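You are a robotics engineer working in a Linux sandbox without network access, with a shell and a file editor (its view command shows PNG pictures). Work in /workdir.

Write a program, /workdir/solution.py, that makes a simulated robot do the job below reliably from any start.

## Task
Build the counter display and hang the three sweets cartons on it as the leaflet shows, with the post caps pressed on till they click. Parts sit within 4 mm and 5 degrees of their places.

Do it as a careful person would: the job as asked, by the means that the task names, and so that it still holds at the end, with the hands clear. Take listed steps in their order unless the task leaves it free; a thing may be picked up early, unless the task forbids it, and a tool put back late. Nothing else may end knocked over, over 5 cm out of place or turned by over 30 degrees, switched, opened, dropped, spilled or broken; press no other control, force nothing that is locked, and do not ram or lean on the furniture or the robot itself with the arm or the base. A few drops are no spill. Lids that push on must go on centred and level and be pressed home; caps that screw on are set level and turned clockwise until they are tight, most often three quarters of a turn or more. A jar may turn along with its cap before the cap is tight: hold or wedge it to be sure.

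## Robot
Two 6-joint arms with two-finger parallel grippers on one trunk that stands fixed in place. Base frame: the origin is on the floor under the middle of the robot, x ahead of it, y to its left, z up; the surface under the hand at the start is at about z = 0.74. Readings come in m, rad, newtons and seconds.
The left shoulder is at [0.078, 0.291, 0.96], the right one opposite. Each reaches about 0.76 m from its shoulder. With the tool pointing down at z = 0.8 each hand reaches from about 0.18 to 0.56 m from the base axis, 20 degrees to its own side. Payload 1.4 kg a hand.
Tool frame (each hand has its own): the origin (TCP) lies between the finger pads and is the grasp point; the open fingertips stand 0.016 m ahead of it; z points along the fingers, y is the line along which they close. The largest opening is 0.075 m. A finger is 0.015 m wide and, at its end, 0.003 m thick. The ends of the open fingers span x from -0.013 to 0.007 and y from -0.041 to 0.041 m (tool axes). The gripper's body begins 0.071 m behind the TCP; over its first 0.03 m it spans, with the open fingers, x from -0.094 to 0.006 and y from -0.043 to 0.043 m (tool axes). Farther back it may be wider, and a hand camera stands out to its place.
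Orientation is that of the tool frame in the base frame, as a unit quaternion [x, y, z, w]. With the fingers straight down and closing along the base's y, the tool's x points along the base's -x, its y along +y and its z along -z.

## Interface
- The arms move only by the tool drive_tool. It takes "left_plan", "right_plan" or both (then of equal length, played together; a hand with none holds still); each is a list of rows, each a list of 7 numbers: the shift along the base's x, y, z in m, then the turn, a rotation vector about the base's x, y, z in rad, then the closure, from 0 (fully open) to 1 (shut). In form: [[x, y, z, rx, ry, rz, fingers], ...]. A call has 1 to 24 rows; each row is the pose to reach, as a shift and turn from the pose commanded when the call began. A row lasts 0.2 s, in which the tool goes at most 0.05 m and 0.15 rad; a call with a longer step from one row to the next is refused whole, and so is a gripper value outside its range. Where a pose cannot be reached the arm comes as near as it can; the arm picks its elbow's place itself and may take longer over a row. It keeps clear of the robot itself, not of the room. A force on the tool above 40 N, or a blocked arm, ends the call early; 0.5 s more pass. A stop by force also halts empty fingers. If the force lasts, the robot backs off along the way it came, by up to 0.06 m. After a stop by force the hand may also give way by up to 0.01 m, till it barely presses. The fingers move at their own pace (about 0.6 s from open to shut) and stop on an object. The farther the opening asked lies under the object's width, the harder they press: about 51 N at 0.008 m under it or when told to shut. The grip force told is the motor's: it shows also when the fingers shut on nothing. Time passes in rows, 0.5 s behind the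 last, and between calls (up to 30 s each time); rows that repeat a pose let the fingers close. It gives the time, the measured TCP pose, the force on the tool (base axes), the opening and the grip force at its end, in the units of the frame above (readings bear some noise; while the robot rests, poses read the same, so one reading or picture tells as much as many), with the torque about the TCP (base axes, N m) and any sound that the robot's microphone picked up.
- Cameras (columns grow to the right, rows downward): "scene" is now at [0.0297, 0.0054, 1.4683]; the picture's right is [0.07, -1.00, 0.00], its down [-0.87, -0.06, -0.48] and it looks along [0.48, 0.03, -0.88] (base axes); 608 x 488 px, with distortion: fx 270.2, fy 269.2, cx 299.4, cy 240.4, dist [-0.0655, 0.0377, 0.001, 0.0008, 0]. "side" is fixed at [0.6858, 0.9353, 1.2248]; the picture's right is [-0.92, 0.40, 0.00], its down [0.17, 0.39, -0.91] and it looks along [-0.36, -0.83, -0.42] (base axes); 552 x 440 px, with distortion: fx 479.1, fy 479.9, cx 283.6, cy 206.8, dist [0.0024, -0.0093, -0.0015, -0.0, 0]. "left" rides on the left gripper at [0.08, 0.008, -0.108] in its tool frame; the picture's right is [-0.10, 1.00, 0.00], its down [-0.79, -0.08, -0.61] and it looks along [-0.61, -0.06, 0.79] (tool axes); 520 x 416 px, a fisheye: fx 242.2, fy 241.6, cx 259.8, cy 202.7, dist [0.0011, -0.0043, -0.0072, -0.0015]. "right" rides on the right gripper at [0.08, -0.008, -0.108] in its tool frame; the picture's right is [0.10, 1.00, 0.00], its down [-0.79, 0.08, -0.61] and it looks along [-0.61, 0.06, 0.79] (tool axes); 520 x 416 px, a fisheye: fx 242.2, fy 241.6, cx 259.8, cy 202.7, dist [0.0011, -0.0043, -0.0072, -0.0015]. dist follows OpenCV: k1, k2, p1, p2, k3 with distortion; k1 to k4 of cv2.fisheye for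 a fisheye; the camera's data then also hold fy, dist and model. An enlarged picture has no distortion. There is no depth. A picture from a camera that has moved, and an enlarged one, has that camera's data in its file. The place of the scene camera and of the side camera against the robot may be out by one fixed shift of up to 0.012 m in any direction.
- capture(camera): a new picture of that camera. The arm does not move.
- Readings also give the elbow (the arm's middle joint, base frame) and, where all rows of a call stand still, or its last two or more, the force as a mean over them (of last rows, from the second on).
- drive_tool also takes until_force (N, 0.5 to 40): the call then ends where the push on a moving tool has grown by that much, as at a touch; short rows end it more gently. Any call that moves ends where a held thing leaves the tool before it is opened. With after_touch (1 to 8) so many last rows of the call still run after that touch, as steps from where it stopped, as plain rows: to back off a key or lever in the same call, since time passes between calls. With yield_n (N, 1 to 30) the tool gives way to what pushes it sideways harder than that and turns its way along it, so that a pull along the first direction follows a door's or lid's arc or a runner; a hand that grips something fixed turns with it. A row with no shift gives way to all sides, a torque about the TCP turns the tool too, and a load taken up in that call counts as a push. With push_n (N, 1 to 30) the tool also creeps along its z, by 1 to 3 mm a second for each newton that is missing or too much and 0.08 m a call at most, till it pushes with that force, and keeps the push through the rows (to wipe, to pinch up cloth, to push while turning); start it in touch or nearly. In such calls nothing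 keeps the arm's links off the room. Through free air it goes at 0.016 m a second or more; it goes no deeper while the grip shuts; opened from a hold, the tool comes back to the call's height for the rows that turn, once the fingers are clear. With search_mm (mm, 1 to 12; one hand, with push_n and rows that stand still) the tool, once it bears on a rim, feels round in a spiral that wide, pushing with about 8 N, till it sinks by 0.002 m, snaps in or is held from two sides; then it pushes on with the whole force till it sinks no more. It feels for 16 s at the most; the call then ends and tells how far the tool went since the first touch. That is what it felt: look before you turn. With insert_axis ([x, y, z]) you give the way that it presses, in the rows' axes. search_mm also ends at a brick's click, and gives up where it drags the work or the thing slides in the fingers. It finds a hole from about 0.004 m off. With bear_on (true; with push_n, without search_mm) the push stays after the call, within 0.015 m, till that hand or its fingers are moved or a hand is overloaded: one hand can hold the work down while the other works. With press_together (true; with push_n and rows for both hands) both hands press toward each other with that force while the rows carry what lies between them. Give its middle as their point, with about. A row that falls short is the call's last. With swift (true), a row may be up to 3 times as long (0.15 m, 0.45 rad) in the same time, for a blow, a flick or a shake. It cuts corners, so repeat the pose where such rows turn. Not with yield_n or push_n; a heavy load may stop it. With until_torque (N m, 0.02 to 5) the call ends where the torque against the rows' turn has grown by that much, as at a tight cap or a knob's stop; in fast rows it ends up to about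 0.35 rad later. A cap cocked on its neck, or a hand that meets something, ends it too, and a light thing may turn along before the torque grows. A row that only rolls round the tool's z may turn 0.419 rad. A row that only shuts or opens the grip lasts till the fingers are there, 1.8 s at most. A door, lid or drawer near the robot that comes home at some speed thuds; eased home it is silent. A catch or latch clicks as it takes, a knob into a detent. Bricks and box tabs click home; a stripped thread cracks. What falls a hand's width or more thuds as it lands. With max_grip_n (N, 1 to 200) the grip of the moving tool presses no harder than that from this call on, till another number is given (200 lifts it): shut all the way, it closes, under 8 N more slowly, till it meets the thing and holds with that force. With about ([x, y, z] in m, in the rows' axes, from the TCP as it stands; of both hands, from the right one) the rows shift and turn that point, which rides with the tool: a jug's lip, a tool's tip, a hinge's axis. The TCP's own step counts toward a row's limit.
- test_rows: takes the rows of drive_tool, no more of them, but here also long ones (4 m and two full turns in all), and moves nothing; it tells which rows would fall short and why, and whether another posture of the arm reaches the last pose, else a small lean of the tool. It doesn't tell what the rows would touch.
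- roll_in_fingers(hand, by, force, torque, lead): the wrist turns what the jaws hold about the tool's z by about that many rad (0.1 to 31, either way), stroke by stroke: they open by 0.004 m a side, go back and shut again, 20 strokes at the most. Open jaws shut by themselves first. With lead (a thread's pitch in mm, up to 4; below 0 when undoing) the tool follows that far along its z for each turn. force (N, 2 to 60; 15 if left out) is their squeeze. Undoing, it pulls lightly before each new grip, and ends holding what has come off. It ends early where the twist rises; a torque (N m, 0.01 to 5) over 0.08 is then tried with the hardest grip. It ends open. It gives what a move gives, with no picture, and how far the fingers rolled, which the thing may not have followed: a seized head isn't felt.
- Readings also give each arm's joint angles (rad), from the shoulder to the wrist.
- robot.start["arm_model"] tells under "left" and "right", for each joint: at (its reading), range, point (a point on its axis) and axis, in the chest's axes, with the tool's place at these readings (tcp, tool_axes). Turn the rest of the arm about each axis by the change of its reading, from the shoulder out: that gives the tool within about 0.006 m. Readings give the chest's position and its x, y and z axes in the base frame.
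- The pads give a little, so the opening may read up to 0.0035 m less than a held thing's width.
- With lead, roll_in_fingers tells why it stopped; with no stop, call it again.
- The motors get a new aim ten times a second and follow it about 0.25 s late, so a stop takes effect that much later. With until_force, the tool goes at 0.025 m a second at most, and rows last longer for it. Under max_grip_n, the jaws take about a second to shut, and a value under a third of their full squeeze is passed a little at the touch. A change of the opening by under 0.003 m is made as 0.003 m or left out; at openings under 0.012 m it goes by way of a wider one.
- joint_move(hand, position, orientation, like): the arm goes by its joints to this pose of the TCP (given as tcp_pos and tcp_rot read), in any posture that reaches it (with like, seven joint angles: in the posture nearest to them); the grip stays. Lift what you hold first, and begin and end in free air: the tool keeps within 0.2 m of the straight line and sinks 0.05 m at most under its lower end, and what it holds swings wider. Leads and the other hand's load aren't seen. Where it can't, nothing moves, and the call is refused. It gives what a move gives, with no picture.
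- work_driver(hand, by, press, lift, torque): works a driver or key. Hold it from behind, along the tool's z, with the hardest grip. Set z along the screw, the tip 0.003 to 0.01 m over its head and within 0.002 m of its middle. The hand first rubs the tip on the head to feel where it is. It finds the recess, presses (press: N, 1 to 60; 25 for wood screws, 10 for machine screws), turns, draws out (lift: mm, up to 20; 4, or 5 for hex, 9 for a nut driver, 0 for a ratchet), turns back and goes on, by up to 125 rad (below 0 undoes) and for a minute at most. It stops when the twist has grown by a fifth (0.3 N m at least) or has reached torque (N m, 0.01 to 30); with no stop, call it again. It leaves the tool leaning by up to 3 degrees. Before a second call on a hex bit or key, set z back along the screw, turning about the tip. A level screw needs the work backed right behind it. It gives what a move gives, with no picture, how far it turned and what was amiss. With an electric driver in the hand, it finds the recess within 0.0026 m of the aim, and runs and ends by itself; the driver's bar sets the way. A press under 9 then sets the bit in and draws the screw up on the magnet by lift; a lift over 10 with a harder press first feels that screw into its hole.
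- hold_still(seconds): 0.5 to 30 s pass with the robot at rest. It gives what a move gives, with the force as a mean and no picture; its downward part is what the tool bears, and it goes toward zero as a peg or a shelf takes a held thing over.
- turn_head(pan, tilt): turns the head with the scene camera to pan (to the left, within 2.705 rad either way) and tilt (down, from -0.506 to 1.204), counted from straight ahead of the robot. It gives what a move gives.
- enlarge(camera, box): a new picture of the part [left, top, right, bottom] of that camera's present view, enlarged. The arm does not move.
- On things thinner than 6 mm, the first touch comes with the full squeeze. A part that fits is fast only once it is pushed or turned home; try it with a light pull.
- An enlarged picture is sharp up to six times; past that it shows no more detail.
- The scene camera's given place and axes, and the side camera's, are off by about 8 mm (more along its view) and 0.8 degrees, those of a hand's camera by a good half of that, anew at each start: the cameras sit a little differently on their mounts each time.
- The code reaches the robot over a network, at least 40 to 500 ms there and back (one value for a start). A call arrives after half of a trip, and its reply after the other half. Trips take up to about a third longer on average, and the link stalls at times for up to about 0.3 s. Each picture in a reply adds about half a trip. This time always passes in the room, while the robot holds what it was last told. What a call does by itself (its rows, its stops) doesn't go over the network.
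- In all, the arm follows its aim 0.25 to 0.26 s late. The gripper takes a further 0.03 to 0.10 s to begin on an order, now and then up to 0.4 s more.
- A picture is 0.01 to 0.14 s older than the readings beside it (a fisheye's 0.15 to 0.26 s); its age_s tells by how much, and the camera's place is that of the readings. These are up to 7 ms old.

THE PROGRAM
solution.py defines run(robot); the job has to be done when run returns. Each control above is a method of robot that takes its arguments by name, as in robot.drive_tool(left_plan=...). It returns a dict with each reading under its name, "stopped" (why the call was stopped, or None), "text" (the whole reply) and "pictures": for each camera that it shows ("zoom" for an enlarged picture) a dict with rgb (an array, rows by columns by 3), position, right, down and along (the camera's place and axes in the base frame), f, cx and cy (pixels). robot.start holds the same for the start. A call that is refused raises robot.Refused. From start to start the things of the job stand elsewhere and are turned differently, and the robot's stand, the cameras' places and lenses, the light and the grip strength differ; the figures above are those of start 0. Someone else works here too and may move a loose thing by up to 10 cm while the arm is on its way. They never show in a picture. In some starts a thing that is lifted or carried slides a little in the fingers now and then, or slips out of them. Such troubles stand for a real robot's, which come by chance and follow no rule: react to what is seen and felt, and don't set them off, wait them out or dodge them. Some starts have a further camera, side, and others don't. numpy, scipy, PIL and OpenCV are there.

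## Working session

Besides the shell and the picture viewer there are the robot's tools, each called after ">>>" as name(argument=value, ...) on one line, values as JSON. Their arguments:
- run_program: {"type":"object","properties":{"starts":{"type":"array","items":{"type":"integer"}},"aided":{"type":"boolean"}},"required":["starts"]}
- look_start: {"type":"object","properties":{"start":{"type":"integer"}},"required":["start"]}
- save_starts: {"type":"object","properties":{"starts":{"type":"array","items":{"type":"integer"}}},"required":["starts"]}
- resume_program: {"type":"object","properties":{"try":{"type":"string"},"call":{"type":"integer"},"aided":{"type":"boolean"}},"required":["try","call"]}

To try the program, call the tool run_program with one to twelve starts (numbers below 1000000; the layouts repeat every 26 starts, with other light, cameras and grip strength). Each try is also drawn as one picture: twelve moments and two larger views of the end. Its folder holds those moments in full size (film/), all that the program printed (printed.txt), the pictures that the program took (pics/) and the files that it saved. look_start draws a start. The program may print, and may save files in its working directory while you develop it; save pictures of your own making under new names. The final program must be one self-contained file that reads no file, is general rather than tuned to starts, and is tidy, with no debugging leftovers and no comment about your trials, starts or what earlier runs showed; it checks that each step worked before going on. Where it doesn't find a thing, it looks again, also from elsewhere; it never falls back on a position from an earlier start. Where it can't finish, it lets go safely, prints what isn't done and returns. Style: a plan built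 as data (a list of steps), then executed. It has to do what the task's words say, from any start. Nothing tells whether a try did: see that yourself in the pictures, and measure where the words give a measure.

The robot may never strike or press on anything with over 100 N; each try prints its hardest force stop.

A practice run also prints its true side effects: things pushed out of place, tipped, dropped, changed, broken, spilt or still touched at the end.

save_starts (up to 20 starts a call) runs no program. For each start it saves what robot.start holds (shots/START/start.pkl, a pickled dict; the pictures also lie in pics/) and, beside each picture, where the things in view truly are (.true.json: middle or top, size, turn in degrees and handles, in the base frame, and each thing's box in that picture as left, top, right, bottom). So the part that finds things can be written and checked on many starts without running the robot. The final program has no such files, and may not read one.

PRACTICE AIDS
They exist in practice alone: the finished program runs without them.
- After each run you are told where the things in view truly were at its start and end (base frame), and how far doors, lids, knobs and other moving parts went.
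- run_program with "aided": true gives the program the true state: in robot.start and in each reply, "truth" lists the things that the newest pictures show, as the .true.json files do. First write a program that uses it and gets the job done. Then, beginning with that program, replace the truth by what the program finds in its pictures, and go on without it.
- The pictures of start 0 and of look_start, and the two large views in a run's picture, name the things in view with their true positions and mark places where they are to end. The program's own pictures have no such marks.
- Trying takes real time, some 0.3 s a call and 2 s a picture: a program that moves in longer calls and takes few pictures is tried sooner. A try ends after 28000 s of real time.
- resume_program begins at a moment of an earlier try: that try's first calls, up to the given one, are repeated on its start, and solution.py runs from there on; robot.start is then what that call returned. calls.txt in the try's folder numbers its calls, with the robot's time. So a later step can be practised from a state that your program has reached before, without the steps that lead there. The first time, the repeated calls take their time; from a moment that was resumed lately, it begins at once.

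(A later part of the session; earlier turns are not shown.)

```bash
cd /workdir; cat src/a_geometry.py src/b_shapes.py
```

```text
"""Builds the counter display of the leaflet and hangs the three sweets cartons on it.

All planning is done in the kit frame: origin under the middle of the stand's foot, on the mat,
x away from the robot, z up. Parts are measured in mm and kept in m.
"""
import collections
import contextlib
import copy
import functools
import itertools
from dataclasses import dataclass, field, replace

import cv2
import numpy as np
from scipy.linalg import block_diag
from scipy.sparse.csgraph import dijkstra
from scipy.spatial import ConvexHull
from scipy.spatial.transform import Rotation

# ---------------------------------------------------------------- geometry

X, Y, Z = np.eye(3)
MM = 0.001
DEG = np.pi / 180
HANDS = ("left", "right")
norm = np.linalg.norm


def unit(v):
    return np.asarray(v, float) / norm(v, axis=-1, keepdims=True)


def ramp(value, none, full):
    return np.clip((value - none) / (full - none), 0, 1)


def rot(axis, angle):
    """Turn about a unit axis; an array of angles gives an array of matrices."""
    K = np.array([[0, -axis[2], axis[1]], [axis[2], 0, -axis[0]], [-axis[1], axis[0], 0]], float)
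    a = np.asarray(angle, float)[..., None, None]
    return np.eye(3) + np.sin(a) * K + (1 - np.cos(a)) * (K @ K)


def pose(p=(0, 0, 0), R=np.eye(3)):
    p = np.asarray(p, float)
    T = np.zeros(np.broadcast_shapes(p.shape[:-1], R.shape[:-2]) + (4, 4))
    T[..., :3, :3], T[..., :3, 3], T[..., 3, 3] = R, p, 1
    return T


def at(x=0, y=0, z=0, R=np.eye(3)):
    return pose(np.array([x, y, z]) * MM, R)


def turn(axis, degrees):
    return pose(R=rot(axis, np.asarray(degrees) * DEG))


def inv(T):
    R = np.swapaxes(T[..., :3, :3], -1, -2)
    return pose(-(R @ T[..., :3, 3:])[..., 0], R)


def apply(T, P):
    P = np.asarray(P, float)
    shift = T[..., :3, 3] if P.ndim == 1 else T[..., None, :3, 3]
    return P @ np.swapaxes(T[..., :3, :3], -1, -2) + shift


def twist(d):
    return pose(d[..., :3], Rotation.from_rotvec(d[..., 3:]).as_matrix())


def untwist(T):
    return np.concatenate([T[..., :3, 3], Rotation.from_matrix(T[..., :3, :3]).as_rotvec()], -1)


def step_between(A, B):
    """Shift and turn from pose A to pose B, in the outer frame's axes."""
    return untwist(pose(B[..., :3, 3] - A[..., :3, 3], B[..., :3, :3] @ np.swapaxes(A[..., :3, :3], -1, -2)))


def sigmas(shift_mm, turn_deg):
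    return np.r_[np.ones(3) * shift_mm * MM, np.ones(3) * turn_deg * DEG]


def straight(A, B, shift=0.02, angle=0.12):
    """Poses on the straight way from A to B, with B but without A."""
    d = step_between(A, B)
    n = int(max(norm(d[:3]) / shift, norm(d[3:]) / angle)) + 1
    D = twist(d * np.arange(1, n + 1)[:, None] / n)
    return pose(A[:3, 3] + D[:, :3, 3], D[:, :3, :3] @ A[:3, :3])


# ---------------------------------------------------------------- arms

DOWN = np.diag([-1.0, 1, -1])
JOINT_LOW = np.array([-2.583, -1.5359, 0.035, -1.5359, 0.035, -2.0595])
JOINT_HIGH = np.array([3.019, 2.0595, 3.054, 1.5359, 3.1067, 2.0595])
UPPER, FOREARM, WRIST = 0.264, np.array([0.245, 0, 0.06]), 0.074
FORE_ANGLE = np.arctan2(FOREARM[2], FOREARM[0])
WRIST_TO_TCP = np.array([0.044, 0, 0.1663])
STIFFNESS = np.array([350, 350, 300, 12.5, 13.5, 13.5])     # N m per rad
PARKED = np.array([-1.1, -0.05, 1.55, 1.35, np.pi / 2, 0])


def links(side, q):
    """Frames of the six links in the shoulder's frame; the last is the tool's. side: 1 left, -1 right."""
    q = np.moveaxis(q, -1, 0)
    steps = (pose(R=rot(Z, -side * q[0])),
             pose([0.02, 0, 0], rot(Y, q[1])),
             pose([0, 0, UPPER], rot(Y, q[2] - np.pi / 2)),
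             pose(FOREARM, rot(Y, q[3] - np.pi / 2)),
             pose([0, 0, -WRIST], rot(X, side * (q[4] - np.pi / 2))),
             pose(R=rot(Z, side * q[5]) @ DOWN) @ pose(WRIST_TO_TCP))
    return list(itertools.accumulate(steps, np.matmul))


def joints_for(side, T):
    """Joint angles for tool poses in the shoulder's frame. Out of reach, the elbow is left straight."""
    R = T[..., :3, :3]
    W = T[..., :3, 3] - R @ WRIST_TO_TCP
    azimuth = np.arctan2(W[..., 1], W[..., 0])
    R = rot(Z, -azimuth) @ R
    pitch, yaw = np.arctan2(R[..., 0, 2], -R[..., 2, 2]), np.arcsin(np.clip(R[..., 1, 2], -1, 1))
    out = np.hypot(W[..., 0], W[..., 1]) - 0.02 - WRIST * np.sin(pitch)
    up = W[..., 2] + WRIST * np.cos(pitch)
    far = np.hypot(out, up)
    shoulder = np.arctan2(out, up) - np.arccos(np.clip((UPPER**2 + far**2 - FOREARM @ FOREARM) / (2 * UPPER * far), -1, 1))
    lean = FORE_ANGLE - np.arctan2(up - UPPER * np.cos(shoulder), out - UPPER * np.sin(shoulder))
    M = rot(X, -yaw) @ rot(Y, pitch) @ R @ DOWN
    return np.stack([-side * azimuth, shoulder, lean - shoulder + np.pi / 2, np.pi / 2 - pitch - lean,
                     np.pi / 2 + side * yaw, side * np.arctan2(M[..., 1, 0], M[..., 0, 0])], -1)


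def gravity_load(side, q):
    """Torque of the arm's own weight about each joint."""
    F = links(side, q)
    masses = ((1, 1.2, [0, 0, 0.13]), (2, 1.0, [0.12, 0, 0.05]), (3, 0.45, [0.01, 0, -0.06]),
              (4, 0.4, [0, 0, -0.035]), (5, 0.6, [-0.04, 0, -0.085]))
    axes = (-side * Z, F[1][:3, 1], F[2][:3, 1], F[3][:3, 1], side * F[4][:3, 0], side * F[4][:3, 2])
    load = np.zeros(6)
    for link, mass, centre in masses:
        for j in range(link + 1):
            r = apply(F[link], centre) - F[min(j, 4)][:3, 3]
            load[j] += 9.81 * mass * (r[0] * axes[j][1] - r[1] * axes[j][0])
    return load
from a_geometry import *  # DEV


# ---------------------------------------------------------------- shapes

FACES, GROUP = 12, 16
FAR = 0.04


class Shape:
    """Edges to look for, convex solids that hide and obstruct, and surface points that must stay clear."""

    def __init__(self, *pieces, spacing=10, pad=0):
        edges = [e for edges, _ in pieces for e in edges]
        self.edges = np.array([e[:2] for e in edges], float).reshape(-1, 2, 3) * MM
        self.radii = np.array([e[2] if len(e) > 2 else 0 for e in edges]) * MM
        hulls = [ConvexHull(np.array(v, float) * MM) for _, solids in pieces for v in solids]
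        self.planes = np.array([self._planes(h) for h in hulls]).reshape(-1, FACES, 4)
        self.corners = np.vstack([h.points for h in hulls] or [self.edges.reshape(-1, 3)])
        self.hulls = [h.points for h in hulls]
        self.centre = (self.corners.min(0) + self.corners.max(0)) / 2
        self.radius = norm(self.corners - self.centre, axis=1).max()
        self.pad = pad * MM
        if hulls:
            groups = np.array(self._groups(np.vstack([self._skin(h, spacing * MM) for h in hulls])))
            self.points = groups.reshape(-1, 3)
            self.groups = np.ascontiguousarray(np.insert(groups, 3, 1, axis=2).transpose(0, 2, 1), np.float32)
            self.middles = self.groups.mean(2)
            self.spreads = norm(self.groups - self.middles[..., None], axis=1).max(1)

    def bare(self):
        """The same shape with no edges to look for."""
        other = copy.copy(self)
        other.edges, other.radii = self.edges[:0], self.radii[:0]
        return other

    @staticmethod
    def _planes(hull):
        bounds = np.vstack([np.c_[np.eye(3), -hull.max_bound], np.c_[-np.eye(3), hull.min_bound]])
        planes = np.unique(hull.equations.round(6) + 0.0, axis=0)
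        extra = [b for b in bounds if (planes[:, :3] @ b[:3]).max() < 0.999]
        return np.resize(np.vstack([planes, *extra]), (FACES, 4))

    @staticmethod
    def _skin(hull, spacing):
        found = []
        for a, b, c in hull.points[hull.simplices]:
            for u in np.linspace(0, 1, int(max(norm(b - a), norm(c - a)) / spacing * 2) + 2):
                found.append(np.linspace(a + u * (b - a), a + u * (c - a), int(u * norm(c - b) / spacing * 2) + 2))
        found = np.vstack(found)
        depth = np.sort(found @ Shape._planes(hull)[:, :3].T + Shape._planes(hull)[:, 3], axis=1)
        found = found[np.argsort(-(depth > -1e-6).sum(1), kind="stable")]
        return np.vstack([hull.points, found[np.unique((found / spacing).round(), axis=0, return_index=True)[1]]])

    @staticmethod
    def _groups(points):
        if len(points) <= GROUP:
            return [np.resize(points, (GROUP, 3))]
        points = points[np.argsort(points[:, np.ptp(points, axis=0).argmax()])]
        half = GROUP * max(1, round(len(points) / GROUP / 2))
        return Shape._groups(points[:half]) + Shape._groups(points[half:])


def loop(P):
    return [(P[i - 1], P[i]) for i in range(len(P))]


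def prism(A, B):
    return loop(A) + loop(B) + list(zip(A, B)), [list(A) + list(B)]


def rect(x, y, z):
    return [(x[0], y[0], z), (x[1], y[0], z), (x[1], y[1], z), (x[0], y[1], z)]


def box(x, y, z):
    return prism(rect(x, y, z[0]), rect(x, y, z[1]))


def plate(x, outline):
    return prism(*[[(face, y, z) for y, z in outline] for face in x])


def rounded(edges, radius):
    """The outlines of rods along these edges, which lie to either side as seen from the camera."""
    return [(a, b, s * radius) for a, b in edges for s in (1, -1)]


def span(half, middle=0):
    return middle - half, middle + half


def lines(piece):
    return piece[0], []


def solid(piece):
    return [], piece[1]


def planes_of(bodies):
    """The solids of (shape, pose) pairs as planes in the outer frame."""
    return np.concatenate([np.zeros((0, FACES, 4))] + [shape.planes @ inv(T) for shape, T in bodies])


def gap(shape, T, planes):
    """For each of the poses T, how far the shape stays from the solids; at most FAR."""
    out = np.full(len(T), FAR)
    if not len(planes) or not len(T):
        return out
    planes, T = planes.astype(np.float32), T.astype(np.float32)
    centres = T @ np.append(shape.centre, 1).astype(np.float32)
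    s, i = np.nonzero((np.swapaxes(planes, 0, 1) @ centres.T).max(0) < FAR + shape.radius + shape.pad)
    local = planes[s] @ T[i]
    g, k = np.nonzero((shape.middles @ local.transpose(1, 2, 0)).max(0) < FAR / 2 + shape.spreads[:, None] + shape.pad)
    distances = np.ascontiguousarray(np.swapaxes(local[k] @ shape.groups[g], 0, 1))
    np.minimum.at(out, i[k], distances.max(0).min(1) - shape.pad)
    return out


def hidden(P, eye, planes, skin=0.0004):
    """Which points have a solid between them and the eye."""
    at_eye = planes @ np.append(eye, 1)
    outside = at_eye.max(1) + min(skin, 0) > 0
    planes, at_eye = planes[outside], at_eye[outside]
    height = (planes[..., :3] @ P.T + planes[..., 3:] + skin).astype(np.float32)
    rise = at_eye[..., None].astype(np.float32) + skin - height
    t = -height / np.where(np.abs(rise) < 1e-9, 1e-9, rise)
    return (np.where(rise < 0, t, 0).max(1).clip(0) < np.where(rise >= 0, t, 1).min(1).clip(None, 1)).any(0)


# ---------------------------------------------------------------- the robot's shape

OPEN = 0.075


def finger(s, z, x, thick, **kw):
    return Shape(solid(prism(*[rect((x[i], 7), (0, s * thick[i]), z[i]) for i in (0, 1)])), **kw)


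FINGERS = {s: [finger(s, (16, -15), (-5, -34), (3, 10), spacing=3.5),
               finger(s, (-15, -62), (-34, -100), (10, 29), spacing=9, pad=0.5)] for s in (1, -1)}
PALM = Shape(solid(box((-94, 7), span(43), (-85, -62))), solid(box((-90, -12), span(31), (-190, -85))),
             solid(box((-15, 75), span(14), (-131, -117))), solid(box((71, 105), span(23), (-140, -104))), spacing=12, pad=3)
LIMBS = [Shape(solid(box(*size)), spacing=28, pad=8) for size in (
    (span(45, 10), span(48), (-110, 40)), (span(42), span(46), (-40, 305)),
    ((-10, 250), span(38), (18, 98)), ((-35, 100), span(38), (-108, 38)))]


def hand_bodies(T, width):
    """The hand's shapes with their poses, for tool poses T and openings."""
    shift = np.asarray(width)[..., None] * Y / 2
    return [(PALM, T)] + [(shape, T @ pose(s * shift)) for s in (1, -1) for shape in FINGERS[s]]


TRUNK = Shape(solid(box((-80, 138), span(455), (795, 848))), solid(box((-65, 15), span(40), (848, 1400))),
              solid(box((-70, 70), span(70), (1400, 1520))))
# The arms refuse to come nearer to the trunk than this, going by their own readings.
GUARD = Shape(solid(prism(*[[(x, y, z) for x, z in ((-100, 775), (148, 775), (160, 787), (160, 858), (148, 870), (-100, 870))]
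                            for y in span(478)])), solid(box((-65, 40), span(65), (848, 1400))), spacing=2000)


# ---------------------------------------------------------------- the kit

TABLE_Z, MAT_Z = -9, 749
POST_X, POST_Y, POST_TOP = 25, 120, 260
NOTCHES = (70, 0, -70)
HOLDERS = ((95, -230), (95, -320))
RACK_Y, RACKS = 315, {"sign": -120, "plain": -30, "notched": 60}
RAIL_Y, RAIL_TOP = (-220, -290, -360), 50
MAT_X, MAT_Y = (-210, 150), span(450)

TABLE_X, TABLE_Y = (-255, 470), (-570, 560)
MAT = Shape(box(MAT_X, MAT_Y, (TABLE_Z + 0.5, 0)), spacing=1000)
STANDS = Shape(*[box(span(21.5, x), span(23.5, y), (0, 30)) for x, y in HOLDERS],
               *[box((x + s * 4, x + s * 11.7), span(70, RACK_Y), (0, 17.5)) for x in RACKS.values() for s in (-1, 1)],
               box(span(3), span(95, RAIL_Y[1]), (0, RAIL_TOP)), spacing=1000)
FOOT = Shape(box(span(64.7), span(149.8), (2.3, 9.8)),
             *[box(span(13.8, POST_X), span(15.8, s * POST_Y), (9.8, 45)) for s in (-1, 1)], spacing=1000)
TABLE = Shape(solid(box((-250, 600), (-600, 1500), (-60, TABLE_Z))), spacing=2000)
ROOM = Shape(solid(prism(rect((165, 420), (40, 520), TABLE_Z), rect((260, 420), (40, 520), 270))),
             solid(box((170, 500), (480, 1200), (TABLE_Z, 150))), solid(box((-40, 170), (540, 1200), (TABLE_Z, 10))),
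             solid(box((480, 600), span(1500), (-100, 1500))), spacing=2000)


def slots():
    return [(loop([(x, -2.5, z - 5.5), (x, 2.5, z - 5.5), (x, 2.5, z + 5.5), (x, -2.5, z + 5.5)]), [])
            for x in (-10.1, 10.1) for z in 45 + 20 * np.arange(9)]


def notched_board():
    top = [(-114, 85)]
    for y in sorted(NOTCHES):
        top += [(y - 12.5, 85), (y - 10.5, 81), (y - 10.5, 77), (y + 10.5, 77), (y + 10.5, 81), (y + 12.5, 85)]
    top.append((114, 85))
    teeth = [solid(plate(span(3), t)) for t in ([(-114, 77)] + top[:4], top[4:10], top[10:16], top[16:] + [(114, 77)])]
    return Shape(lines(plate(span(3), [(-114, 0)] + top + [(114, 0)])), solid(box(span(3), span(114), (0, 77))), *teeth)


def carton():
    tab = [(-26, 65), (-26, 89), (-19, 96), (19, 96), (26, 89), (26, 65)]
    hole = [(-12, 71), (-12, 80), (0, 88), (12, 80), (12, 71)]
    frame = ([(-26, 65), (-26, 71), (26, 71), (26, 65)], [(-26, 88), (-26, 89), (-19, 96), (19, 96), (26, 89), (26, 88)],
             *[[(s * 26, 71), (s * 26, 88), (s * 12, 88), (s * 12, 71)] for s in (1, -1)])
    return Shape(box(span(17), span(26), (0, 50)), prism(rect(span(17), span(26), 50), rect(span(1.5), span(26), 65.5)),
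                 lines(plate(span(1.5), tab)), lines(plate(span(1.5), hole)), *[solid(plate(span(1.5), f)) for f in frame])


def hook():
    def rod(a, b):
        ring = [2 * np.array([0, np.cos(t), np.sin(t)]) for t in np.arange(4) * np.pi / 2]
        return rounded([(a, b)], 2), [[end + r for end in (a, b) for r in ring]]

    root, knee, tip = np.array([[-6.7, 0, -30], [-52.8, 0, -30], [-59.4, 0, -24.8]])
    return Shape(box((-6.7, -3.7), span(10), (-40, 0)), box(span(6.7), span(10), (0, 4)), box((3.7, 6.7), span(10), (-17, 0)),
                 rod(root, knee), rod(knee, tip), spacing=5)


def cap():
    crown = rounded(loop(rect(span(10.2), span(12.2), 13)), 2)
    mouth = loop(rect(span(10.3), span(12.3), 0))
    return Shape(box(span(12.35), span(14.35), (0, 8)), (crown + mouth, []), solid(box(span(12.5), span(14.5), (8, 13.2))),
                 solid(prism(rect(span(12.5), span(14.5), 13.2), rect(span(10.6), span(12.6), 15.2))), spacing=6)


SHAPES = {
    "foot": FOOT,
    "post": Shape(box((-10, -3.4), span(12), (0, 250)), box((3.4, 10), span(12), (0, 250)),
                  solid(box(span(4), span(5), (0, 250))), *slots()),
    "plain": Shape(box(span(3), span(114), (0, 70))),
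    "notched": notched_board(),
    "sign": Shape(box(span(3), span(114), (0, 50))),
    "hook": hook(),
    "cap": cap(),
    "carton": carton(),
}
```

```bash
cd /workdir; cat src/f_robot.py
```

```text
from e_finding import *  # DEV
from tracing import TRACE  # DEV


# ---------------------------------------------------------------- moving and looking

class Trouble(Exception):
    """A step did not go as planned; the job looks again and goes on from what it finds."""


def read_joints(reply, name):
    return np.array(reply[name + "_joint angles"])[[0, 1, 3, 4, 5, 6]]


class Hand:
    """One arm with its gripper and camera. Poses are true ones, in the kit frame."""

    def __init__(self, rig, index):
        self.rig, self.index, self.name = rig, index, HANDS[index]
        self.arm = rig.world.arms[index]
        start = rig.robot.start
        told = self.arm.shoulder @ links(self.arm.side, read_joints(start, self.name))[-1]
        self.calibration = Calibration(self.arm, inv(told) @ Picture(start["pictures"][self.name]).told)
        self.local = np.eye(4)      # what the last picture showed beyond the calibration
        self.aim = self.read        # the readings that the arm would come to if nothing held it back
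        self.closure = 0.0
        self.part = self.grasp = None

    def reading(self, what):
        return self.rig.reply[f"{self.name}_{what}"]

    @property
    def read(self):
        return read_joints(self.rig.reply, self.name)

    @property
    def joints(self):
        return self.calibration.true_joints(self.read)

    @property
    def tool(self):
        return self.local @ self.calibration.tool(self.read)

    @property
    def load(self):
        return self.part and (self.part.shape, inv(self.grasp.tool))

    def bodies(self):
        return self.arm.bodies(self.joints, self.reading("width"))

    def drive(self, postures, **options):
        """Goes through true postures, a row each; tells why it stopped, if it did."""
        reads = np.array([self.aim] + [self.calibration.read_joints(q) for q in postures])
        told = links(self.arm.side, reads)[-1]
        for first in range(0, len(postures), 24):
            rows = step_between(told[first], told[first + 1:first + 25])
            plan = np.c_[rows, np.full(len(rows), self.closure)].tolist()
            stopped = self.rig.call("drive_tool", **{self.name + "_plan": plan}, **options)["stopped"]
            self.aim = self.read if stopped else reads[first + len(rows)]
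            if stopped:
                break
        TRACE.drove(self, postures, options)  # DEV
        if self.part:
            self.part.pose = self.tool @ inv(self.grasp.tool)
        for hand in self.rig.hands:
            hand.feel()
        return stopped

    def feel(self):
        if self.part and self.reading("width") < self.grasp.width * 0.4:
            part, self.part, self.grasp = self.part, None, None
            part.lose()
            raise Trouble(f"the {part.name} slipped out of the {self.name} hand")

    def slide(self, *stops, step=0.012, **options):
        """Goes straight to each of the tool poses in turn."""
        stops = (self.local @ self.calibration.tool(self.aim), *stops)
        poses = np.concatenate([[*straight(a, b, step, 0.08), b] for a, b in zip(stops, stops[1:])])
        return self.drive(self.arm.solve(inv(self.local) @ poses), **options)

    def off(self, T, points=np.zeros((1, 3))):
        """How far points that ride with the tool are, at the most, from where tool pose T would put them."""
        return norm(apply(self.tool, points) - apply(T, points), axis=1).max()

    def above(self, T):
        """How far the held part's corners are, at the most, above where tool pose T would put them."""
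        return apply((self.tool - T) @ inv(self.grasp.tool), self.part.shape.corners)[:, 2].max()

    def settle(self, T, tolerance, points=np.zeros((1, 3))):
        """Takes up what the soft joints leave over, in free air."""
        for _ in range(3):
            if self.off(T, points) < tolerance:
                break
            self.aim = self.read
            self.slide(T)

    def press(self, T, force):
        """Stays at tool pose T and bears down with a force, by leading each soft joint as far as it will give."""
        q = self.arm.solve(inv(self.local) @ T)
        heights = self.arm.frames(q + 1e-5 * np.eye(7, 6, -1))[-1][:, 2, 3]
        lead = -force * (heights[1:] - heights[0]) / 1e-5 / STIFFNESS
        return self.drive(np.linspace(self.calibration.true_joints(self.aim), q + lead, 4)[1:])

    def travel(self, q, width=None):
        """Goes to a posture round everything that is in the way; the fingers take the opening meanwhile."""
        other = self.rig.hands[1 - self.index]
        self.local, self.aim = np.eye(4), self.read
        planes = planes_of(self.rig.world.bodies([self.part]) + other.bodies())
        widest = max(self.reading("width"), width or 0)
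        path = Wayfinder(self.arm, self.rig.world.rng, (self.joints, q), lambda q: self.arm.gap(q, widest, planes, self.load)).find()
        if path is None or self.arm.slack(q) < 0 or self.arm.gap(q[None], width or widest, planes, self.load)[0] < -2 * MM:
            raise Trouble(f"no free way for the {self.name} arm")
        if width is not None:
            self.closure = 1 - width / OPEN
        postures = []
        for a, b in zip(path, path[1:]):
            fine = self.arm.frames(np.linspace(a, b, 41))[-1]
            steps = step_between(fine[:-1], fine[1:])
            rate = max(norm(steps[:, :3], axis=1).max() / 0.045, norm(steps[:, 3:], axis=1).max() / 0.138, np.abs(b - a).max() / 10)
            n = int(40 * rate) + 1
            postures += [a + (b - a) * t / n for t in (0.4, *(np.arange(n - 1) + 1.3), n - 0.15, n)]
        stopped = self.drive(postures)
        miss = norm(step_between(self.tool, self.arm.frames(q)[-1])[:3])
        if stopped or miss > 0.02:
            raise Trouble(f"the {self.name} arm did not get through: {stopped}")

    def travel_to(self, T, width=None):
        self.travel(self.arm.solve(T), width)

    def park(self):
        if not self.part and np.abs(self.joints - PARKED).max() > 0.15:
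            self.travel(PARKED)

    def withdraw(self):
        """Parks an empty hand. If it has just lost a part or finds no free way, it first feels its way back and up."""
        if not self.part and self.closure == 1:
            self.feel_away()
            self.fingers(0.7)
        try:
            self.park()
        except Trouble:
            self.feel_away()
            self.park()

    def feel_away(self):
        self.aim = self.read
        self.slide(at(z=15) @ self.tool @ at(z=-35), until_force=8)

    def fingers(self, closure, **options):
        self.closure = closure
        self.rig.call("drive_tool", **{self.name + "_plan": [[0] * 6 + [closure]]}, **options)

    def take(self, part, grasp):
        self.fingers(1, max_grip_n=float(grasp.force))
        width, least = self.reading("width"), grasp.width * (1 - grasp.skew) - 4 * MM
        if not max(least, 1.5 * MM) < width < grasp.width + 3 * MM:
            self.fingers(1 - opening(grasp.width) / OPEN)
            return False
        self.part, self.grasp = part, replace(grasp, cost=np.zeros(()), width=np.minimum(grasp.width, width + 2 * MM))
        part.seat = None
        return True

    def let_go(self):
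        width, self.part, self.grasp = self.grasp.width, None, None
        self.fingers(1 - opening(width) / OPEN)


class Rig:
    """The robot with both hands and the head camera, and what is known of the things before it."""

    def __init__(self, robot):
        self.robot, self.reply, self.clicks = robot, robot.start, 0
        self.fold_arms()
        self.call("turn_head", pan=0, tilt=0.95)
        self.head_picture = self.capture("scene")
        kit = find_foot(self.head_picture)
        self.world = World(kit)
        self.world.parts = [Part(name, kind, SEATS[seat].pose, SEATS[seat], colour) for name, kind, colour, seat in PACKED]
        self.head = inv(kit) @ self.head_picture.told
        self.fit_head([self.head_picture], np.r_[sigmas(8, 0.8)[:5], 2 * DEG])
        kit = self.head_picture.told @ inv(self.head)
        self.world.place(pose([*kit[:2, 3], MAT_Z * MM], rot(Z, np.arctan2(kit[1, 0], kit[0, 0]))))
        self.hands = [Hand(self, i) for i in (0, 1)]
        self.mat = {name: mat_colour(self.head_picture, self.head, self.world.standing()) for name in ("scene", *HANDS)}

    def call(self, control, **arguments):
        try:
            reply = getattr(self.robot, control)(**arguments)
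        except self.robot.Refused as refusal:
            raise Trouble(f"{control} was refused: {refusal}")
        if "left_width" in reply:
            self.reply = reply
        self.clicks += any(sound in str(reply.get("heard")) for sound in ("snap", "click"))
        TRACE.call(self, control, arguments, reply)  # DEV
        return reply

    def fold_arms(self):
        """Swings both arms out to the sides, high over the table and out of the head's view."""
        plans = {}
        for name, side in zip(HANDS, (1, -1)):
            T = links(side, np.linspace(read_joints(self.reply, name), PARKED, 23))[-1]
            plans[name + "_plan"] = np.c_[step_between(T[0], T[1:]), np.zeros(22)].tolist()
        self.call("drive_tool", **plans)

    def capture(self, camera):
        return Picture(self.call("capture", camera=camera)["pictures"][camera])

    def enlarge(self, camera, whole, points):
        """An enlarged picture round points, which are given in the camera's frame."""
        uv = whole.project(points).clip(0, whole.size)
        width = np.clip((np.ptp(uv, axis=0) * [1, 1.25]).max() * 1.15 + 10, whole.size[0] / 6, whole.size[0])
        half = np.array([0.5, 0.4]) * width
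        middle = ((uv.min(0) + uv.max(0)) / 2).clip(half, whole.size - half)
        box = np.r_[middle - half, middle + half].astype(int).tolist()
        return Picture(self.call("enlarge", camera=camera, box=box)["pictures"]["zoom"])

    def arms(self):
        return [body for hand in self.hands for body in hand.bodies()]

    def fit_head(self, pics, doubt):
        shapes, poses = zip(*self.world.bodies(self.world.loose()))
        fit = fit_edges(pics, shapes, lambda x: ([twist(x) @ self.head] * len(pics), np.array(poses)), np.diag(doubt**2))
        if fit.match.mean() < 0.3:
            raise Trouble("the kit is not to be seen on the table")
        self.head = twist(fit.x) @ self.head

    def tiles(self):
        """The whole work top in enlarged pictures from the head."""
        return [self.enlarge("scene", self.head_picture, apply(inv(self.head), np.array(rect(span(120, x), span(150, y), 20)) * MM))
                for x in (-120, 150) for y in (-430, -145, 145, 430)]

    def head_views(self, pics):
        return [View(pic, self.head, self.arms(), self.mat["scene"]) for pic in pics]

    def look(self, hand, doubts=(), spots=(), unsure=()):
        """Fits the hand's camera, and each part in doubts (part: covariance about its middle), to new pictures.

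        spots are groups of points to enlarge, with the hand's camera and with the head's. Parts in unsure are left out.
        Gives how well each doubted part matches (nan if it is out of sight), and the views.
        """
        calibration, doubts, world = hand.calibration, dict(doubts), self.world
        whole = self.capture(hand.name)
        read = joints_for(hand.arm.side, inv(hand.arm.shoulder) @ whole.told @ inv(calibration.told_mount))
        camera, J, scatter = calibration.expect(read)
        if hand.part:
            hand.part.pose = camera @ inv(calibration.mount) @ inv(hand.grasp.tool)
        parts = list(doubts) + [p for p in world.parts if p not in doubts and p not in unsure and p.pose is not None]
        own = hand.bodies()
        bodies = [(p.shape.bare() if p in world.loose() and p not in doubts else p.shape, p.pose) for p in parts]
        bodies += world.furniture() + self.hands[1 - hand.index].bodies() + own
        shapes, poses = [b[0] for b in bodies], np.array([b[1] for b in bodies])
        riding = [k for k, p in enumerate(parts) if p is hand.part] + list(range(len(bodies) - len(own), len(bodies)))
        centres = pose(np.array([p.shape.centre for p in doubts]).reshape(-1, 3))

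        def enlarged(name, picture, eye):
            found = []
            for points in spots:
                seen = apply(inv(eye), points)
                shown = picture.shows(seen)
                if (shown & ~hidden(points, eye[:3, 3], planes_of(self.arms()))).mean() > 0.15:
                    found.append(self.enlarge(name, picture, seen[shown]))
            return found

        near, far = [whole] + enlarged(hand.name, whole, camera), enlarged("scene", self.head_picture, self.head)

        def place(x):
            moves = twist(x.reshape(-1, 6))
            T = poses.copy()
            T[:len(doubts)] = T[:len(doubts)] @ centres @ moves[2:] @ inv(centres)
            T[riding] = camera @ moves[0] @ inv(camera) @ T[riding]
            return [camera @ moves[0]] * len(near) + [self.head @ moves[1]] * len(far), T

        prior = block_diag(2 * (J @ calibration.cov @ J.T + scatter), np.diag(sigmas(0.3, 0.02) ** 2), *doubts.values())
        fit = fit_edges(near + far, shapes, place, prior)
        cameras, found = place(fit.x)
        calibration.update(J, scatter, prior[:6, :6], fit.x[:6], np.linalg.inv(fit.information)[:6, :6])
        tool = cameras[0] @ inv(calibration.mount)
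        hand.local = tool @ inv(calibration.tool(read))
        quality = {part: fit.quality(k) if (fit.owner == k).sum() >= 10 else np.nan for k, part in enumerate(doubts)}
        for k, part in enumerate(doubts):
            if fit.quality(k) > SURE:
                part.pose = found[k]
                if part is hand.part:
                    hand.grasp = replace(hand.grasp, tool=inv(part.pose) @ tool)
        colour = mat_colour(whole, cameras[0], world.standing() + self.arms())
        self.mat[hand.name] = self.mat[hand.name] if colour is None else colour
        TRACE.look(self, hand, near + far, cameras, shapes, poses, found, fit, doubts, quality)  # DEV
        return quality, [View(pic, cameras[0], self.arms(), self.mat[hand.name]) for pic in near] + self.head_views(far)


SURE = 0.3      # the share of a part's edges that must show for it to count as seen
PACKED = [("foot", "foot", "black", "mat"),
          *[("post", "post", "blue", f"holder {i}") for i in (0, 1)],
          ("plain pegboard", "plain", "blue", "rack plain"),
          ("notched pegboard", "notched", "white", "rack notched"),
          *[("hook", "hook", "metal", f"rail {i}") for i in (0, 1, 2)],
          ("sign", "sign", "red", "rack sign")]
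```

```bash
cd /workdir; sed -n 1,290p src/g_job.py
```

```text
from f_robot import *  # DEV


# ---------------------------------------------------------------- keeping track of the parts

# Left-hand tool poses in the base frame (mm, then lean, heading and roll in degrees); the right hand's are mirrored.
LOOKOUTS = [(300, 250, 1000, 0, 0, 0), (350, 200, 970, 20, -50, 20), (330, 120, 980, 10, 40, -50), (380, 280, 960, 5, -20, -70)]
FOUND = 0.15


def ball(middle, radius):
    return middle + radius * np.vstack([np.zeros(3), np.eye(3), -np.eye(3)])


def nearest_same(part, T, like):
    """Pose T, turned so that the part looks the same and comes nearest to the pose like."""
    return max((T @ same for same in SAME[part.kind]), key=lambda S: np.trace(S[:3, :3].T @ like[:3, :3]))


def doubt(part, frame, spread):
    """Covariance of a part's pose about its middle, from the spread of its shifts and turns in a frame of its own."""
    middle = inv(frame) @ pose(part.shape.centre)
    J = untwist(inv(middle) @ twist(1e-5 * np.eye(6)) @ middle).T / 1e-5 * spread
    return J @ J.T


def in_fingers(hand):
    return doubt(hand.part, hand.grasp.tool, sigmas((4, 1, 4), (1.2, 5, 1.2)))


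def in_place(part):
    """How a part may sit in its fixture or in the display."""
    shift, angle = {"foot": (0.7, 0.15), "post": (0.7, 0.7), "hook": (1.5, 1.5), "cap": (1.5, 2), "carton": (4, 4)}.get(part.kind, (1.5, 1))
    return doubt(part, np.eye(4), sigmas(shift, angle))


class Eyes:
    """Finds the parts and measures where they are."""

    def __init__(self, rig):
        self.rig, self.world, self.hands = rig, rig.world, rig.hands

    def lookout(self, hand, k):
        x, y, z, lean, heading, roll = LOOKOUTS[k]
        side = hand.arm.side
        T = inv(self.world.kit) @ at(x, side * y, z, rot(Z, side * heading * DEG) @ rot(Y, -lean * DEG) @ rot(Z, side * roll * DEG) @ DOWN)
        if hand.arm.gap(hand.arm.solve(T)[None], OPEN, self.world.planes(hand.index))[0] < 0.02:
            return []
        hand.travel_to(T)
        return self.rig.look(hand)[1]

    def survey(self):
        """Finds the head's place and the loose things, and learns each arm's errors."""
        tiles = self.rig.tiles()
        self.rig.fit_head(tiles, sigmas(3, 0.5))
        views = self.rig.head_views(tiles)
        self.locate_lost(views)
        for hand in self.hands:
            views += [view for k in range(len(LOOKOUTS)) for view in self.lookout(hand, k)]
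            hand.park()
        for part in self.world.loose():
            self.recognise(part, views)
        self.locate_lost(views)

    def lost(self):
        return [p for p in self.world.parts if p.pose is None]

    def locate_lost(self, views):
        """Looks for each lost part in the seats of its kind, and lying anywhere."""
        for part in self.lost():
            bodies = self.world.standing()
            seats = self.world.free_seats(part)
            options = [(*confirm(part, self.world.as_built(seat).pose, views, bodies), seat) for seat in seats]
            if not any(score > 2 * FOUND for score, _, _ in options):
                options.append((*search(part, views, bodies), None))
            score, T, seat = max(options, key=lambda option: option[0])
            if score > FOUND:
                part.lay(T, seat)
            TRACE.found(self, part)  # DEV

    def recognise(self, part, views):
        """Finds a loose part anew near where it was; if it is not there, it counts as lost."""
        score, T = identify(part, part.middle, views, self.world.standing([part]))
        if score > FOUND:
            part.lay(nearest_same(part, T, part.pose))
        else:
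            part.lose()
        TRACE.found(self, part, score, views)  # DEV

    def gone(self, part, view):
        """Whether a view shows bare ground where a loose part should be."""
        projection, vote = view.patch(part, part.middle, 1.7 * part.shape.radius, self.world.standing([part]))
        inside = outlines(part.shape, projection @ part.pose[None], vote.shape)[0] > 0
        return part.colour != "metal" and vote[inside].mean() < -0.4

    def glance(self):
        """Looks whether the loose things are still where they were, and finds those that are not."""
        view, = self.rig.head_views([self.rig.capture("scene")])
        moved = [part for part in self.world.loose() if self.gone(part, view)]
        for part in moved:
            TRACE.say("gone", part.name)  # DEV
            part.lose()
        if moved:
            self.find_lost()

    def find_lost(self):
        """Searches from the head, then from the free hands."""
        for hand in self.hands:
            hand.park()
        views = self.rig.head_views(self.rig.tiles())
        for part in self.world.loose():
            if any(self.gone(part, view) for view in views):
                self.recognise(part, views)
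        self.locate_lost(views)
        for hand in self.hands if not any(hand.part for hand in self.hands) else ():
            for k in range(len(LOOKOUTS)):
                if self.lost():
                    views += self.lookout(hand, k)
                    self.locate_lost(views)
            hand.park()

    def measure(self, hand, part, point):
        """Looks closely at a part that the hand is about to take at point, or has just left."""
        if part.seat.name == "table":
            self.recognise(part, self.rig.look(hand, spots=[ball(part.middle, min(part.shape.radius * 1.4, 0.1))], unsure=[part])[1])
        elif all(self.rig.look(hand, {part: wide * in_place(part)}, [ball(point, 0.04)])[0][part] < SURE for wide in (1, 16)):
            part.lose()
        if part.pose is None:
            raise Trouble(f"the {part.name} is not where it was")

    def check_hold(self, hand, seat=None):
        """Measures how the part sits in the fingers, and where the parts stand that make the seat."""
        part, mates = hand.part, self.world.mates(seat) if seat else []
        mine, spots = apply(part.pose, part.shape.points), []
        for mate in mates:
            theirs = apply(mate.pose, mate.shape.points)
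            apart = norm(mine[:, None] - theirs, axis=2)
            close = apart < apart.min() + 0.022
            spots.append(np.vstack([mine[close.any(1)], theirs[close.any(0)]]))
        for wide, enough in ((1, 0.42), (10, 0.36), (1, SURE)):
            doubts = {part: wide * in_fingers(hand), **{mate: in_place(mate) for mate in mates}}
            quality, views = self.rig.look(hand, doubts, spots or [mine[::7]])
            if not quality[part] < enough:
                return
            if wide > 1:
                self.seek_in_hand(hand, views)
        raise Trouble(f"the {part.name} is not to be made out in the {hand.name} hand")

    def seek_in_hand(self, hand, views):
        """Finds a part that has slid or swung far in the fingers, or has turned flat to the pads."""
        part, grasp, tool = hand.part, hand.grasp.tool, hand.tool
        closing = grasp[:3, 1]
        flat = Rotation.align_vectors([np.sign(closing) * (np.abs(closing) == np.abs(closing).max())], [closing])[0].as_matrix()
        holds = [grasp, pose(grasp[:3, 3], flat @ grasp[:3, :3])][:1 + (hand.grasp.skew > 4 * DEG)]
        moves = [at(x, 0, z + 8) @ turn(Y, a) @ at(z=-8) for a in (0, -15, 15, -30, 30, -50, 50, -75, 75)
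                 for x, z in ((0, 0), (12, 0), (-12, 0), (0, 12))[:4 if abs(a) < 20 else 1]]
        bodies = self.world.standing([part])
        fits = [fit_part(part, tool @ move @ inv(hold), views, bodies, sigmas(4, 5)) for hold in holds for move in moves]
        T, match = max(fits, key=lambda fit: fit[1])
        TRACE.say("seek in hand", round(match, 2), (step_between(part.pose, T) / sigmas(1, 1)).round())  # DEV
        if match > 0.4:
            part.pose, hand.grasp = T, replace(hand.grasp, tool=inv(T) @ tool)


# ---------------------------------------------------------------- handling the parts

# Shifts (mm) with which one try after another aims at a seat.
NUDGES = [(0, 0), (0, 0), (0, 1), (0, -1), (1, 0), (-1, 0), (1.4, 1.4), (-1.4, -1.4)]
# A hook goes on with its top leaning toward the board and its plate touching it, so that its lip is sure to pass behind.
HOOK_LEAN = at(0.8, 0, -17) @ turn(Y, 2.5) @ at(z=17)


class Handler:
    """Picks parts up, passes them from hand to hand and puts them into seats."""

    def __init__(self, rig, eyes):
        self.rig, self.eyes, self.world, self.hands = rig, eyes, rig.world, rig.hands

    def holder(self, part):
        return next((hand for hand in self.hands if hand.part is part), None)

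    @contextlib.contextmanager
    def trying(self, place, grasp):
        """Notes a grasp at a place if it ends in trouble, so that the next try differs."""
        try:
            yield
        except Trouble:
            self.world.failures.append((grasp.hand, place @ grasp.tool))
            raise

    def close_in(self, hand, part, grasp, back):
        """From the stand-off to the grasp; shuts the fingers."""
        T = part.pose @ grasp.tool
        hand.aim = hand.read
        stopped = hand.slide(T @ pose(0.8 * back), T, until_force=12)
        if hand.off(T) < 5 * MM:
            if not stopped:
                hand.settle(T, 1.3 * MM)
            if hand.take(part, grasp):
                return
        hand.slide(T @ pose(back))
        raise Trouble(f"the {hand.name} hand did not get hold of the {part.name}")

    def pick(self, hand, part, grasp):
        """Takes a part out of its seat, unless a close look shows that it lies otherwise than the grasp needs."""
        self.hands[1 - hand.index].park()
        back = self.world.reach(part, replace(part.seat, pose=part.pose), grasp[None])[1][0]
        expected = part.pose
        hand.travel_to(part.pose @ grasp.tool @ pose(back), opening(grasp.width))
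        self.eyes.measure(hand, part, apply(part.pose, grasp.tool[:3, 3]))
        seat = replace(part.seat, pose=part.pose)
        if same_pose(part, expected, part.pose, 2 * MM, 2.5 * DEG) or (
                same_pose(part, expected, part.pose, 8 * MM, 12 * DEG) and np.isfinite(self.world.reach(part, seat, grasp[None])[0][0])):
            self.close_in(hand, part, grasp, back)
            hand.slide(*[T @ grasp.tool for T in seat.poses()[1:]])
            self.eyes.check_hold(hand)

    def hand_over(self, giver, leg):
        part, taker = giver.part, self.hands[1 - giver.index]
        taker.park()
        giver.travel_to(leg.seat.pose @ giver.grasp.tool)
        self.eyes.check_hold(giver)
        back = self.world.meeting(part, leg.seat.pose, leg.taker, leg.grasp)[1]
        away = self.world.meeting(part, leg.seat.pose, leg.grasp, leg.taker)[1]
        taker.travel_to(part.pose @ leg.taker.tool @ pose(back), opening(leg.taker.width))
        spots = [ball(apply(part.pose, leg.taker.tool[:3, 3]), 0.05)]
        if self.rig.look(taker, {part: doubt(part, pose(part.shape.centre), sigmas(3, 2.5))}, spots)[0][part] < SURE:
            raise Trouble(f"the {taker.name} hand does not see the {part.name}")
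        self.close_in(taker, part, leg.taker, back)
        giver.let_go()
        giver.slide(giver.tool @ pose(away))
        giver.park()
        self.eyes.check_hold(taker)

    def line_up(self, hand, seat, nudge):
        """Brings the held part to the start of its way into a seat. Gives the tool's poses along that way."""
        for _ in range(3):
            if seat.name != "table":
                self.eyes.check_hold(hand, seat)
            end, *out = self.world.as_built(seat).poses()
            out = [T @ HOOK_LEAN if seat.way == HOOK_WAY else T for T in out]
            way = [at(*nudge) @ T @ hand.grasp.tool for T in (*out[::-1], end)]
            corners = apply(inv(hand.grasp.tool), hand.part.shape.corners)
            heights = corners @ way[0][2, :3]
            near = hand.off(way[0], corners) < 7 * MM
            hand.settle(way[0], (1.2 if seat.mouth else 3) * MM, corners[heights < heights.min() + 0.02])
            if near:
                break
        return way

    @staticmethod
    def rub(hand, T, radius, lift):
        """Moves the part round in a circle, lift mm higher than tool pose T has it, and ends at T."""
        middle = pose(apply(T @ inv(hand.grasp.tool), hand.part.shape.centre))
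        hand.slide(*[middle @ at(radius * np.cos(a), radius * np.sin(a), lift) @ turn(Z, 0.4 * radius * np.cos(3 * a)) @ inv(middle) @ T
                     for a in np.arange(9) * np.pi / 4], T)

    def pass_rim(self, hand, seat, way):
        """Lowers the part a little past the seat's rim. While it catches there, it is rubbed round in wider circles."""
        depth = min(12, seat.mouth + 1)
        T = at(z=seat.mouth - depth - seat.way[0][2]) @ way[-2]
        hand.slide(*way[1:-1], T, step=0.008)
        for radius in (2.5, 4.5, None):
            sunk = depth - hand.above(T) / MM
            TRACE.say("probe", round(sunk, 1))  # DEV
            if sunk > min(6, seat.mouth / 2.5):
                return True
            if radius:
                self.rub(hand, T, radius, max(depth - 6, 0))
        return False

    def enter(self, hand, seat, way):
        """Takes the part along the way into the seat. Tells whether it went in."""
        if seat.mouth:
            if not self.pass_rim(hand, seat, way):
                return False
        elif len(way) > 2:
            if hand.slide(*way[1:-1], until_force=6) or hand.off(way[-2]) > 6 * MM:
                return False
            hand.settle(way[-2], 1.3 * MM)
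        if seat.name.startswith("top"):
            return self.press_on(hand, way[-1])
        stopped = hand.slide(way[-1], until_force=10)
        if seat.mouth and hand.above(way[-1]) > 3.5 * MM:
            TRACE.say("rub end", round(hand.above(way[-1]) / MM, 1))  # DEV
            self.rub(hand, way[-1], 2.5, 0)
        for force in (2, 5):
            if not stopped and hand.above(way[-1]) > 2.5 * MM:
                hand.press(way[-1], force)
        TRACE.say("entered", round(hand.above(way[-1]) / MM, 1))  # DEV
```

```bash
cd /workdir; sed -n 291,540p src/g_job.py
```

```text
        return hand.above(way[-1]) < (4 * MM if seat.name != "table" else 0.015)

    def press_on(self, hand, T):
        """Presses a cap straight down, harder and harder, till it clicks."""
        clicks = self.rig.clicks
        for force in (7, 13, 17, 21, 25, 29, 33):
            hand.press(T, force)
            TRACE.say("cap", force, (1000 * step_between(T, hand.tool)).round(1), hand.reading("force"))  # DEV
            if self.rig.clicks > clicks or hand.off(T) > 0.016:
                break
        hand.part.clicked = self.rig.clicks > clicks
        hand.press(T, 0)
        return hand.part.clicked

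    def put(self, hand, leg):
        """Brings the held part into a seat, lets go, backs off and looks at it."""
        part, seat = hand.part, leg.seat
        back = self.world.reach(part, seat, leg.grasp[None])[1][0]
        self.hands[1 - hand.index].park()
        hand.travel_to(self.world.as_built(seat).poses()[-1] @ hand.grasp.tool)
        for nudge in NUDGES:
            way = self.line_up(hand, seat, nudge)
            if self.enter(hand, seat, way):
                break
            hand.slide(*way[-2::-1])
        else:
            raise Trouble(f"the {part.name} does not go into place")
        hand.let_go()
        seat = SEATS.get(seat.name, seat)
        part.lay(nearest_same(part, self.world.as_built(seat).pose, seat.pose), seat)
        point = hand.tool[:3, 3]
        hand.slide(hand.tool @ pose(back), step=0.008)
        self.eyes.measure(hand, part, point)

    def route(self, part, goal, without=()):
        hand = self.holder(part)
        return self.world.route(part, hand.grasp[None] if hand else self.world.pickups(part, without), goal, without)

    def bring(self, part, goal, leg=None):
        """Takes a part to the goal seat, by way of other seats or the other hand where one grasp will not do."""
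        for _ in range(12):
            hand = self.holder(part)
            if not leg or hand and not (hand.index == leg.grasp.hand
                                        and same_pose(part, inv(hand.grasp.tool), inv(leg.grasp.tool), 2 * MM, 3 * DEG)):
                leg = self.route(part, goal)
            TRACE.leg(self, part, leg)  # DEV
            if leg is None:
                raise Trouble(f"no way to bring the {part.name} there")
            if not hand:
                with self.trying(part.pose, leg.grasp):
                    self.pick(self.hands[leg.grasp.hand], part, leg.grasp)
                leg = leg if self.holder(part) else None
            elif leg.taker is not None:
                with self.trying(leg.seat.pose, leg.taker):
                    self.hand_over(hand, leg)
            else:
                with self.trying(leg.seat.pose, leg.grasp):
                    self.put(hand, leg)
                if leg.final:
                    return
                leg = None
        raise Trouble(f"the {part.name} does not get any nearer")

    def get_rid(self, hand):
        """Puts down whatever the hand holds, wherever it can."""
        if hand.part and (leg := self.world.riddance(hand.part, hand.grasp)):
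            self.put(hand, leg)


# ---------------------------------------------------------------- the job

@dataclass(frozen=True)
class Step:
    words: str
    kind: str
    goal: str
    colour: str = None

    def takes(self, part):
        return part.kind == self.kind and self.colour in (None, part.colour)


PLAN = [
    Step("the left post into the foot", "post", "socket 0"),
    Step("the right post into the foot", "post", "socket 1"),
    Step("the plain pegboard into the grooves", "plain", "grooves plain"),
    Step("the notched pegboard into the grooves", "notched", "grooves notched"),
    Step("the left hook into its notch", "hook", "notch 0"),
    Step("the middle hook into its notch", "hook", "notch 1"),
    Step("the right hook into its notch", "hook", "notch 2"),
    Step("the sign into the grooves", "sign", "grooves sign"),
    Step("the left cap onto its post", "cap", "top 0"),
    Step("the right cap onto its post", "cap", "top 1"),
    Step("the red carton onto the left hook", "carton", "peg 0", "red"),
    Step("the yellow carton onto the middle hook", "carton", "peg 1", "yellow"),
    Step("the pink carton onto the right hook", "carton", "peg 2", "pink"),
]
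MOST_SETBACKS = 8


class Job:
    def __init__(self, robot, plan):
        self.plan, self.finished, self.checks = plan, set(), collections.Counter()
        self.rig = Rig(robot)
        self.world, self.hands = self.rig.world, self.rig.hands
        self.eyes = Eyes(self.rig)
        self.handler = Handler(self.rig, self.eyes)
        self.world.parts += [Part(f"{step.colour} carton", "carton", None, None, step.colour) for step in plan if step.colour]
        self.world.parts += [Part("cap", "cap", None, None, "black") for step in plan if step.kind == "cap"]

    def undone(self):
        return [step for step in self.plan if step not in self.finished or not self.world.in_seat(step.goal)]

    def sits_well(self, part):
        TRACE.say("sits", part.name, (step_between(self.world.as_built(part.seat).pose @ pose(part.shape.centre), nearest_same(part, part.pose, part.seat.pose) @ pose(part.shape.centre)) / sigmas(1, 1)).round(1))  # DEV
        return part.clicked if part.kind == "cap" else same_pose(part, self.world.as_built(part.seat).pose, part.pose, 3.5 * MM, 4.5 * DEG)

    def goal_of(self, part):
        steps = [step for step in self.plan if step.takes(part)]
        return SEATS[min(steps, key=lambda step: norm(SEATS[step.goal].pose[:3, 3] - part.middle)).goal]

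    def put_aside(self, part, helps=lambda: True):
        """Moves a loose part to a better place, one at which helps() holds."""
        T, seat = part.pose, part.seat
        for leg in self.world.asides(part, self.goal_of(part)):
            part.lay(leg.seat.pose)
            good = helps()
            part.lay(T, seat)
            if good:
                self.handler.bring(part, leg.seat, replace(leg, final=True))
                return True
        return False

    def clear_behind(self):
        """Moves the loose things that the display would shut in, each when it is easiest to get at."""
        for part in self.world.loose():
            if part.kind in SET_DOWN and part.middle[0] > -0.06 and (later := self.world.built().hardship(part)) > 2.8:
                now, soon = self.world.hardship(part), self.world.built(["post"]).hardship(part)
                TRACE.say("behind", part.name, "%.1f %.1f %.1f" % (now, soon, later))  # DEV
                if now < later - 0.7 and (now < soon + 0.3 or all(self.world.in_seat(f"socket {i}") for i in (0, 1))):
                    self.put_aside(part)

    def clear_way(self, part, goal):
        """Moves a loose thing that stands in the way of a part."""
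        others = [p for p in self.world.loose() if p is not part and p.kind in SET_DOWN]
        others.sort(key=lambda p: min(norm(p.middle - part.middle), norm(p.middle - goal.pose[:3, 3])))
        for count in (1, 2, 3):
            for group in itertools.combinations(others[:5 - count // 2], count):
                if self.handler.route(part, goal, group):
                    for blocker in group:
                        TRACE.say("blocker", blocker.name)  # DEV
                        if self.put_aside(blocker, lambda: self.handler.route(part, goal, [p for p in group if p is not blocker])):
                            return
        raise Trouble(f"there is no way to get at the {part.name}")

    def candidates(self, step):
        """The parts that could be used for a step, the handiest first."""
        used = [self.world.in_seat(other.goal) for other in self.finished if other is not step]
        spare = [p for p in self.world.parts if step.takes(p) and p not in used]
        if any(p.pose is None for p in spare):
            self.eyes.find_lost()
        spare = [p for p in spare if p.pose is not None]
        if not spare:
            raise Trouble(f"no {step.kind} is to be found")
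        return sorted(spare, key=lambda p: (p is not self.world.in_seat(step.goal), self.handler.holder(p) is None, -p.middle[1]))

    def do(self, step):
        """Works on a step: it is finished only once the part has been seen to sit well."""
        goal, part = SEATS[step.goal], self.world.in_seat(step.goal)
        self.finished.discard(step)
        if part and step.takes(part):
            self.checks[step] += 1
            if self.sits_well(part) or self.checks[step] > 2 and part.kind != "cap":
                return self.finished.add(step)
        for hand in self.hands:
            if hand.part and not step.takes(hand.part):
                self.handler.get_rid(hand)
        self.eyes.glance()
        if step.kind in ("post", "plain") and not any(hand.part for hand in self.hands):
            self.clear_behind()
        parts = self.candidates(step)
        if self.world.in_seat(step.goal) is not part:
            return
        for part in parts:
            if leg := self.handler.route(part, goal):
                return self.handler.bring(part, goal, leg)
            if hand := self.handler.holder(part):
                return self.handler.get_rid(hand)
        self.clear_way(parts[0], goal)

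    def inspect(self):
        """Looks the finished display over from the head, with the hands out of the way."""
        for hand in self.hands:
            hand.park()
        views = self.rig.head_views([self.rig.enlarge("scene", self.rig.head_picture, apply(inv(self.rig.head), ball(at(z=140)[:3, 3], 0.15)))])
        for part in [self.world.in_seat(step.goal) for step in self.plan if step.kind == "carton"]:
            score = confirm(part, part.pose, views, self.world.standing([part]))[0]
            TRACE.found(self, part)  # DEV
            if score < FOUND:
                part.lose()
                raise Trouble(f"the {part.name} no longer hangs on its hook")

    def recover(self):
        """Gets the free hands clear, and finds what has been lost."""
        for hand in self.hands:
            hand.withdraw()
        if self.eyes.lost():
            self.eyes.find_lost()

    def execute(self):
        """Does the first step that is still to do, again and again, and gives up after too many setbacks on one."""
        setbacks = collections.Counter()
        chores = [self.eyes.survey]
        while max(setbacks.values(), default=0) < MOST_SETBACKS:
            step = next(iter(self.undone()), None)
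            try:
                if chores:
                    chores.pop()()
                elif step:
                    setbacks[step] or TRACE.save(self, str(self.plan.index(step)))  # DEV
                    setbacks[step] += 0.5
                    self.do(step)
                else:
                    return self.inspect()
            except Trouble as trouble:
                print(f"Setback: {trouble}.")
                TRACE.say("TROUBLE", trouble)  # DEV
                setbacks[step] += 0.5
                chores.append(self.recover)

    def leave(self):
        """Puts down what is held and takes the hands away."""
        for hand in self.hands:
            for action in (lambda: self.handler.get_rid(hand), hand.withdraw):
                with contextlib.suppress(Trouble):
                    action()


def run(robot):
    try:
        job = Job(robot, PLAN)
    except Trouble as trouble:
        return print(f"Nothing is done: {trouble}.")
    job.execute()
    job.leave()
    for step in job.undone():
        print(f"Not done: {step.words}.")
```

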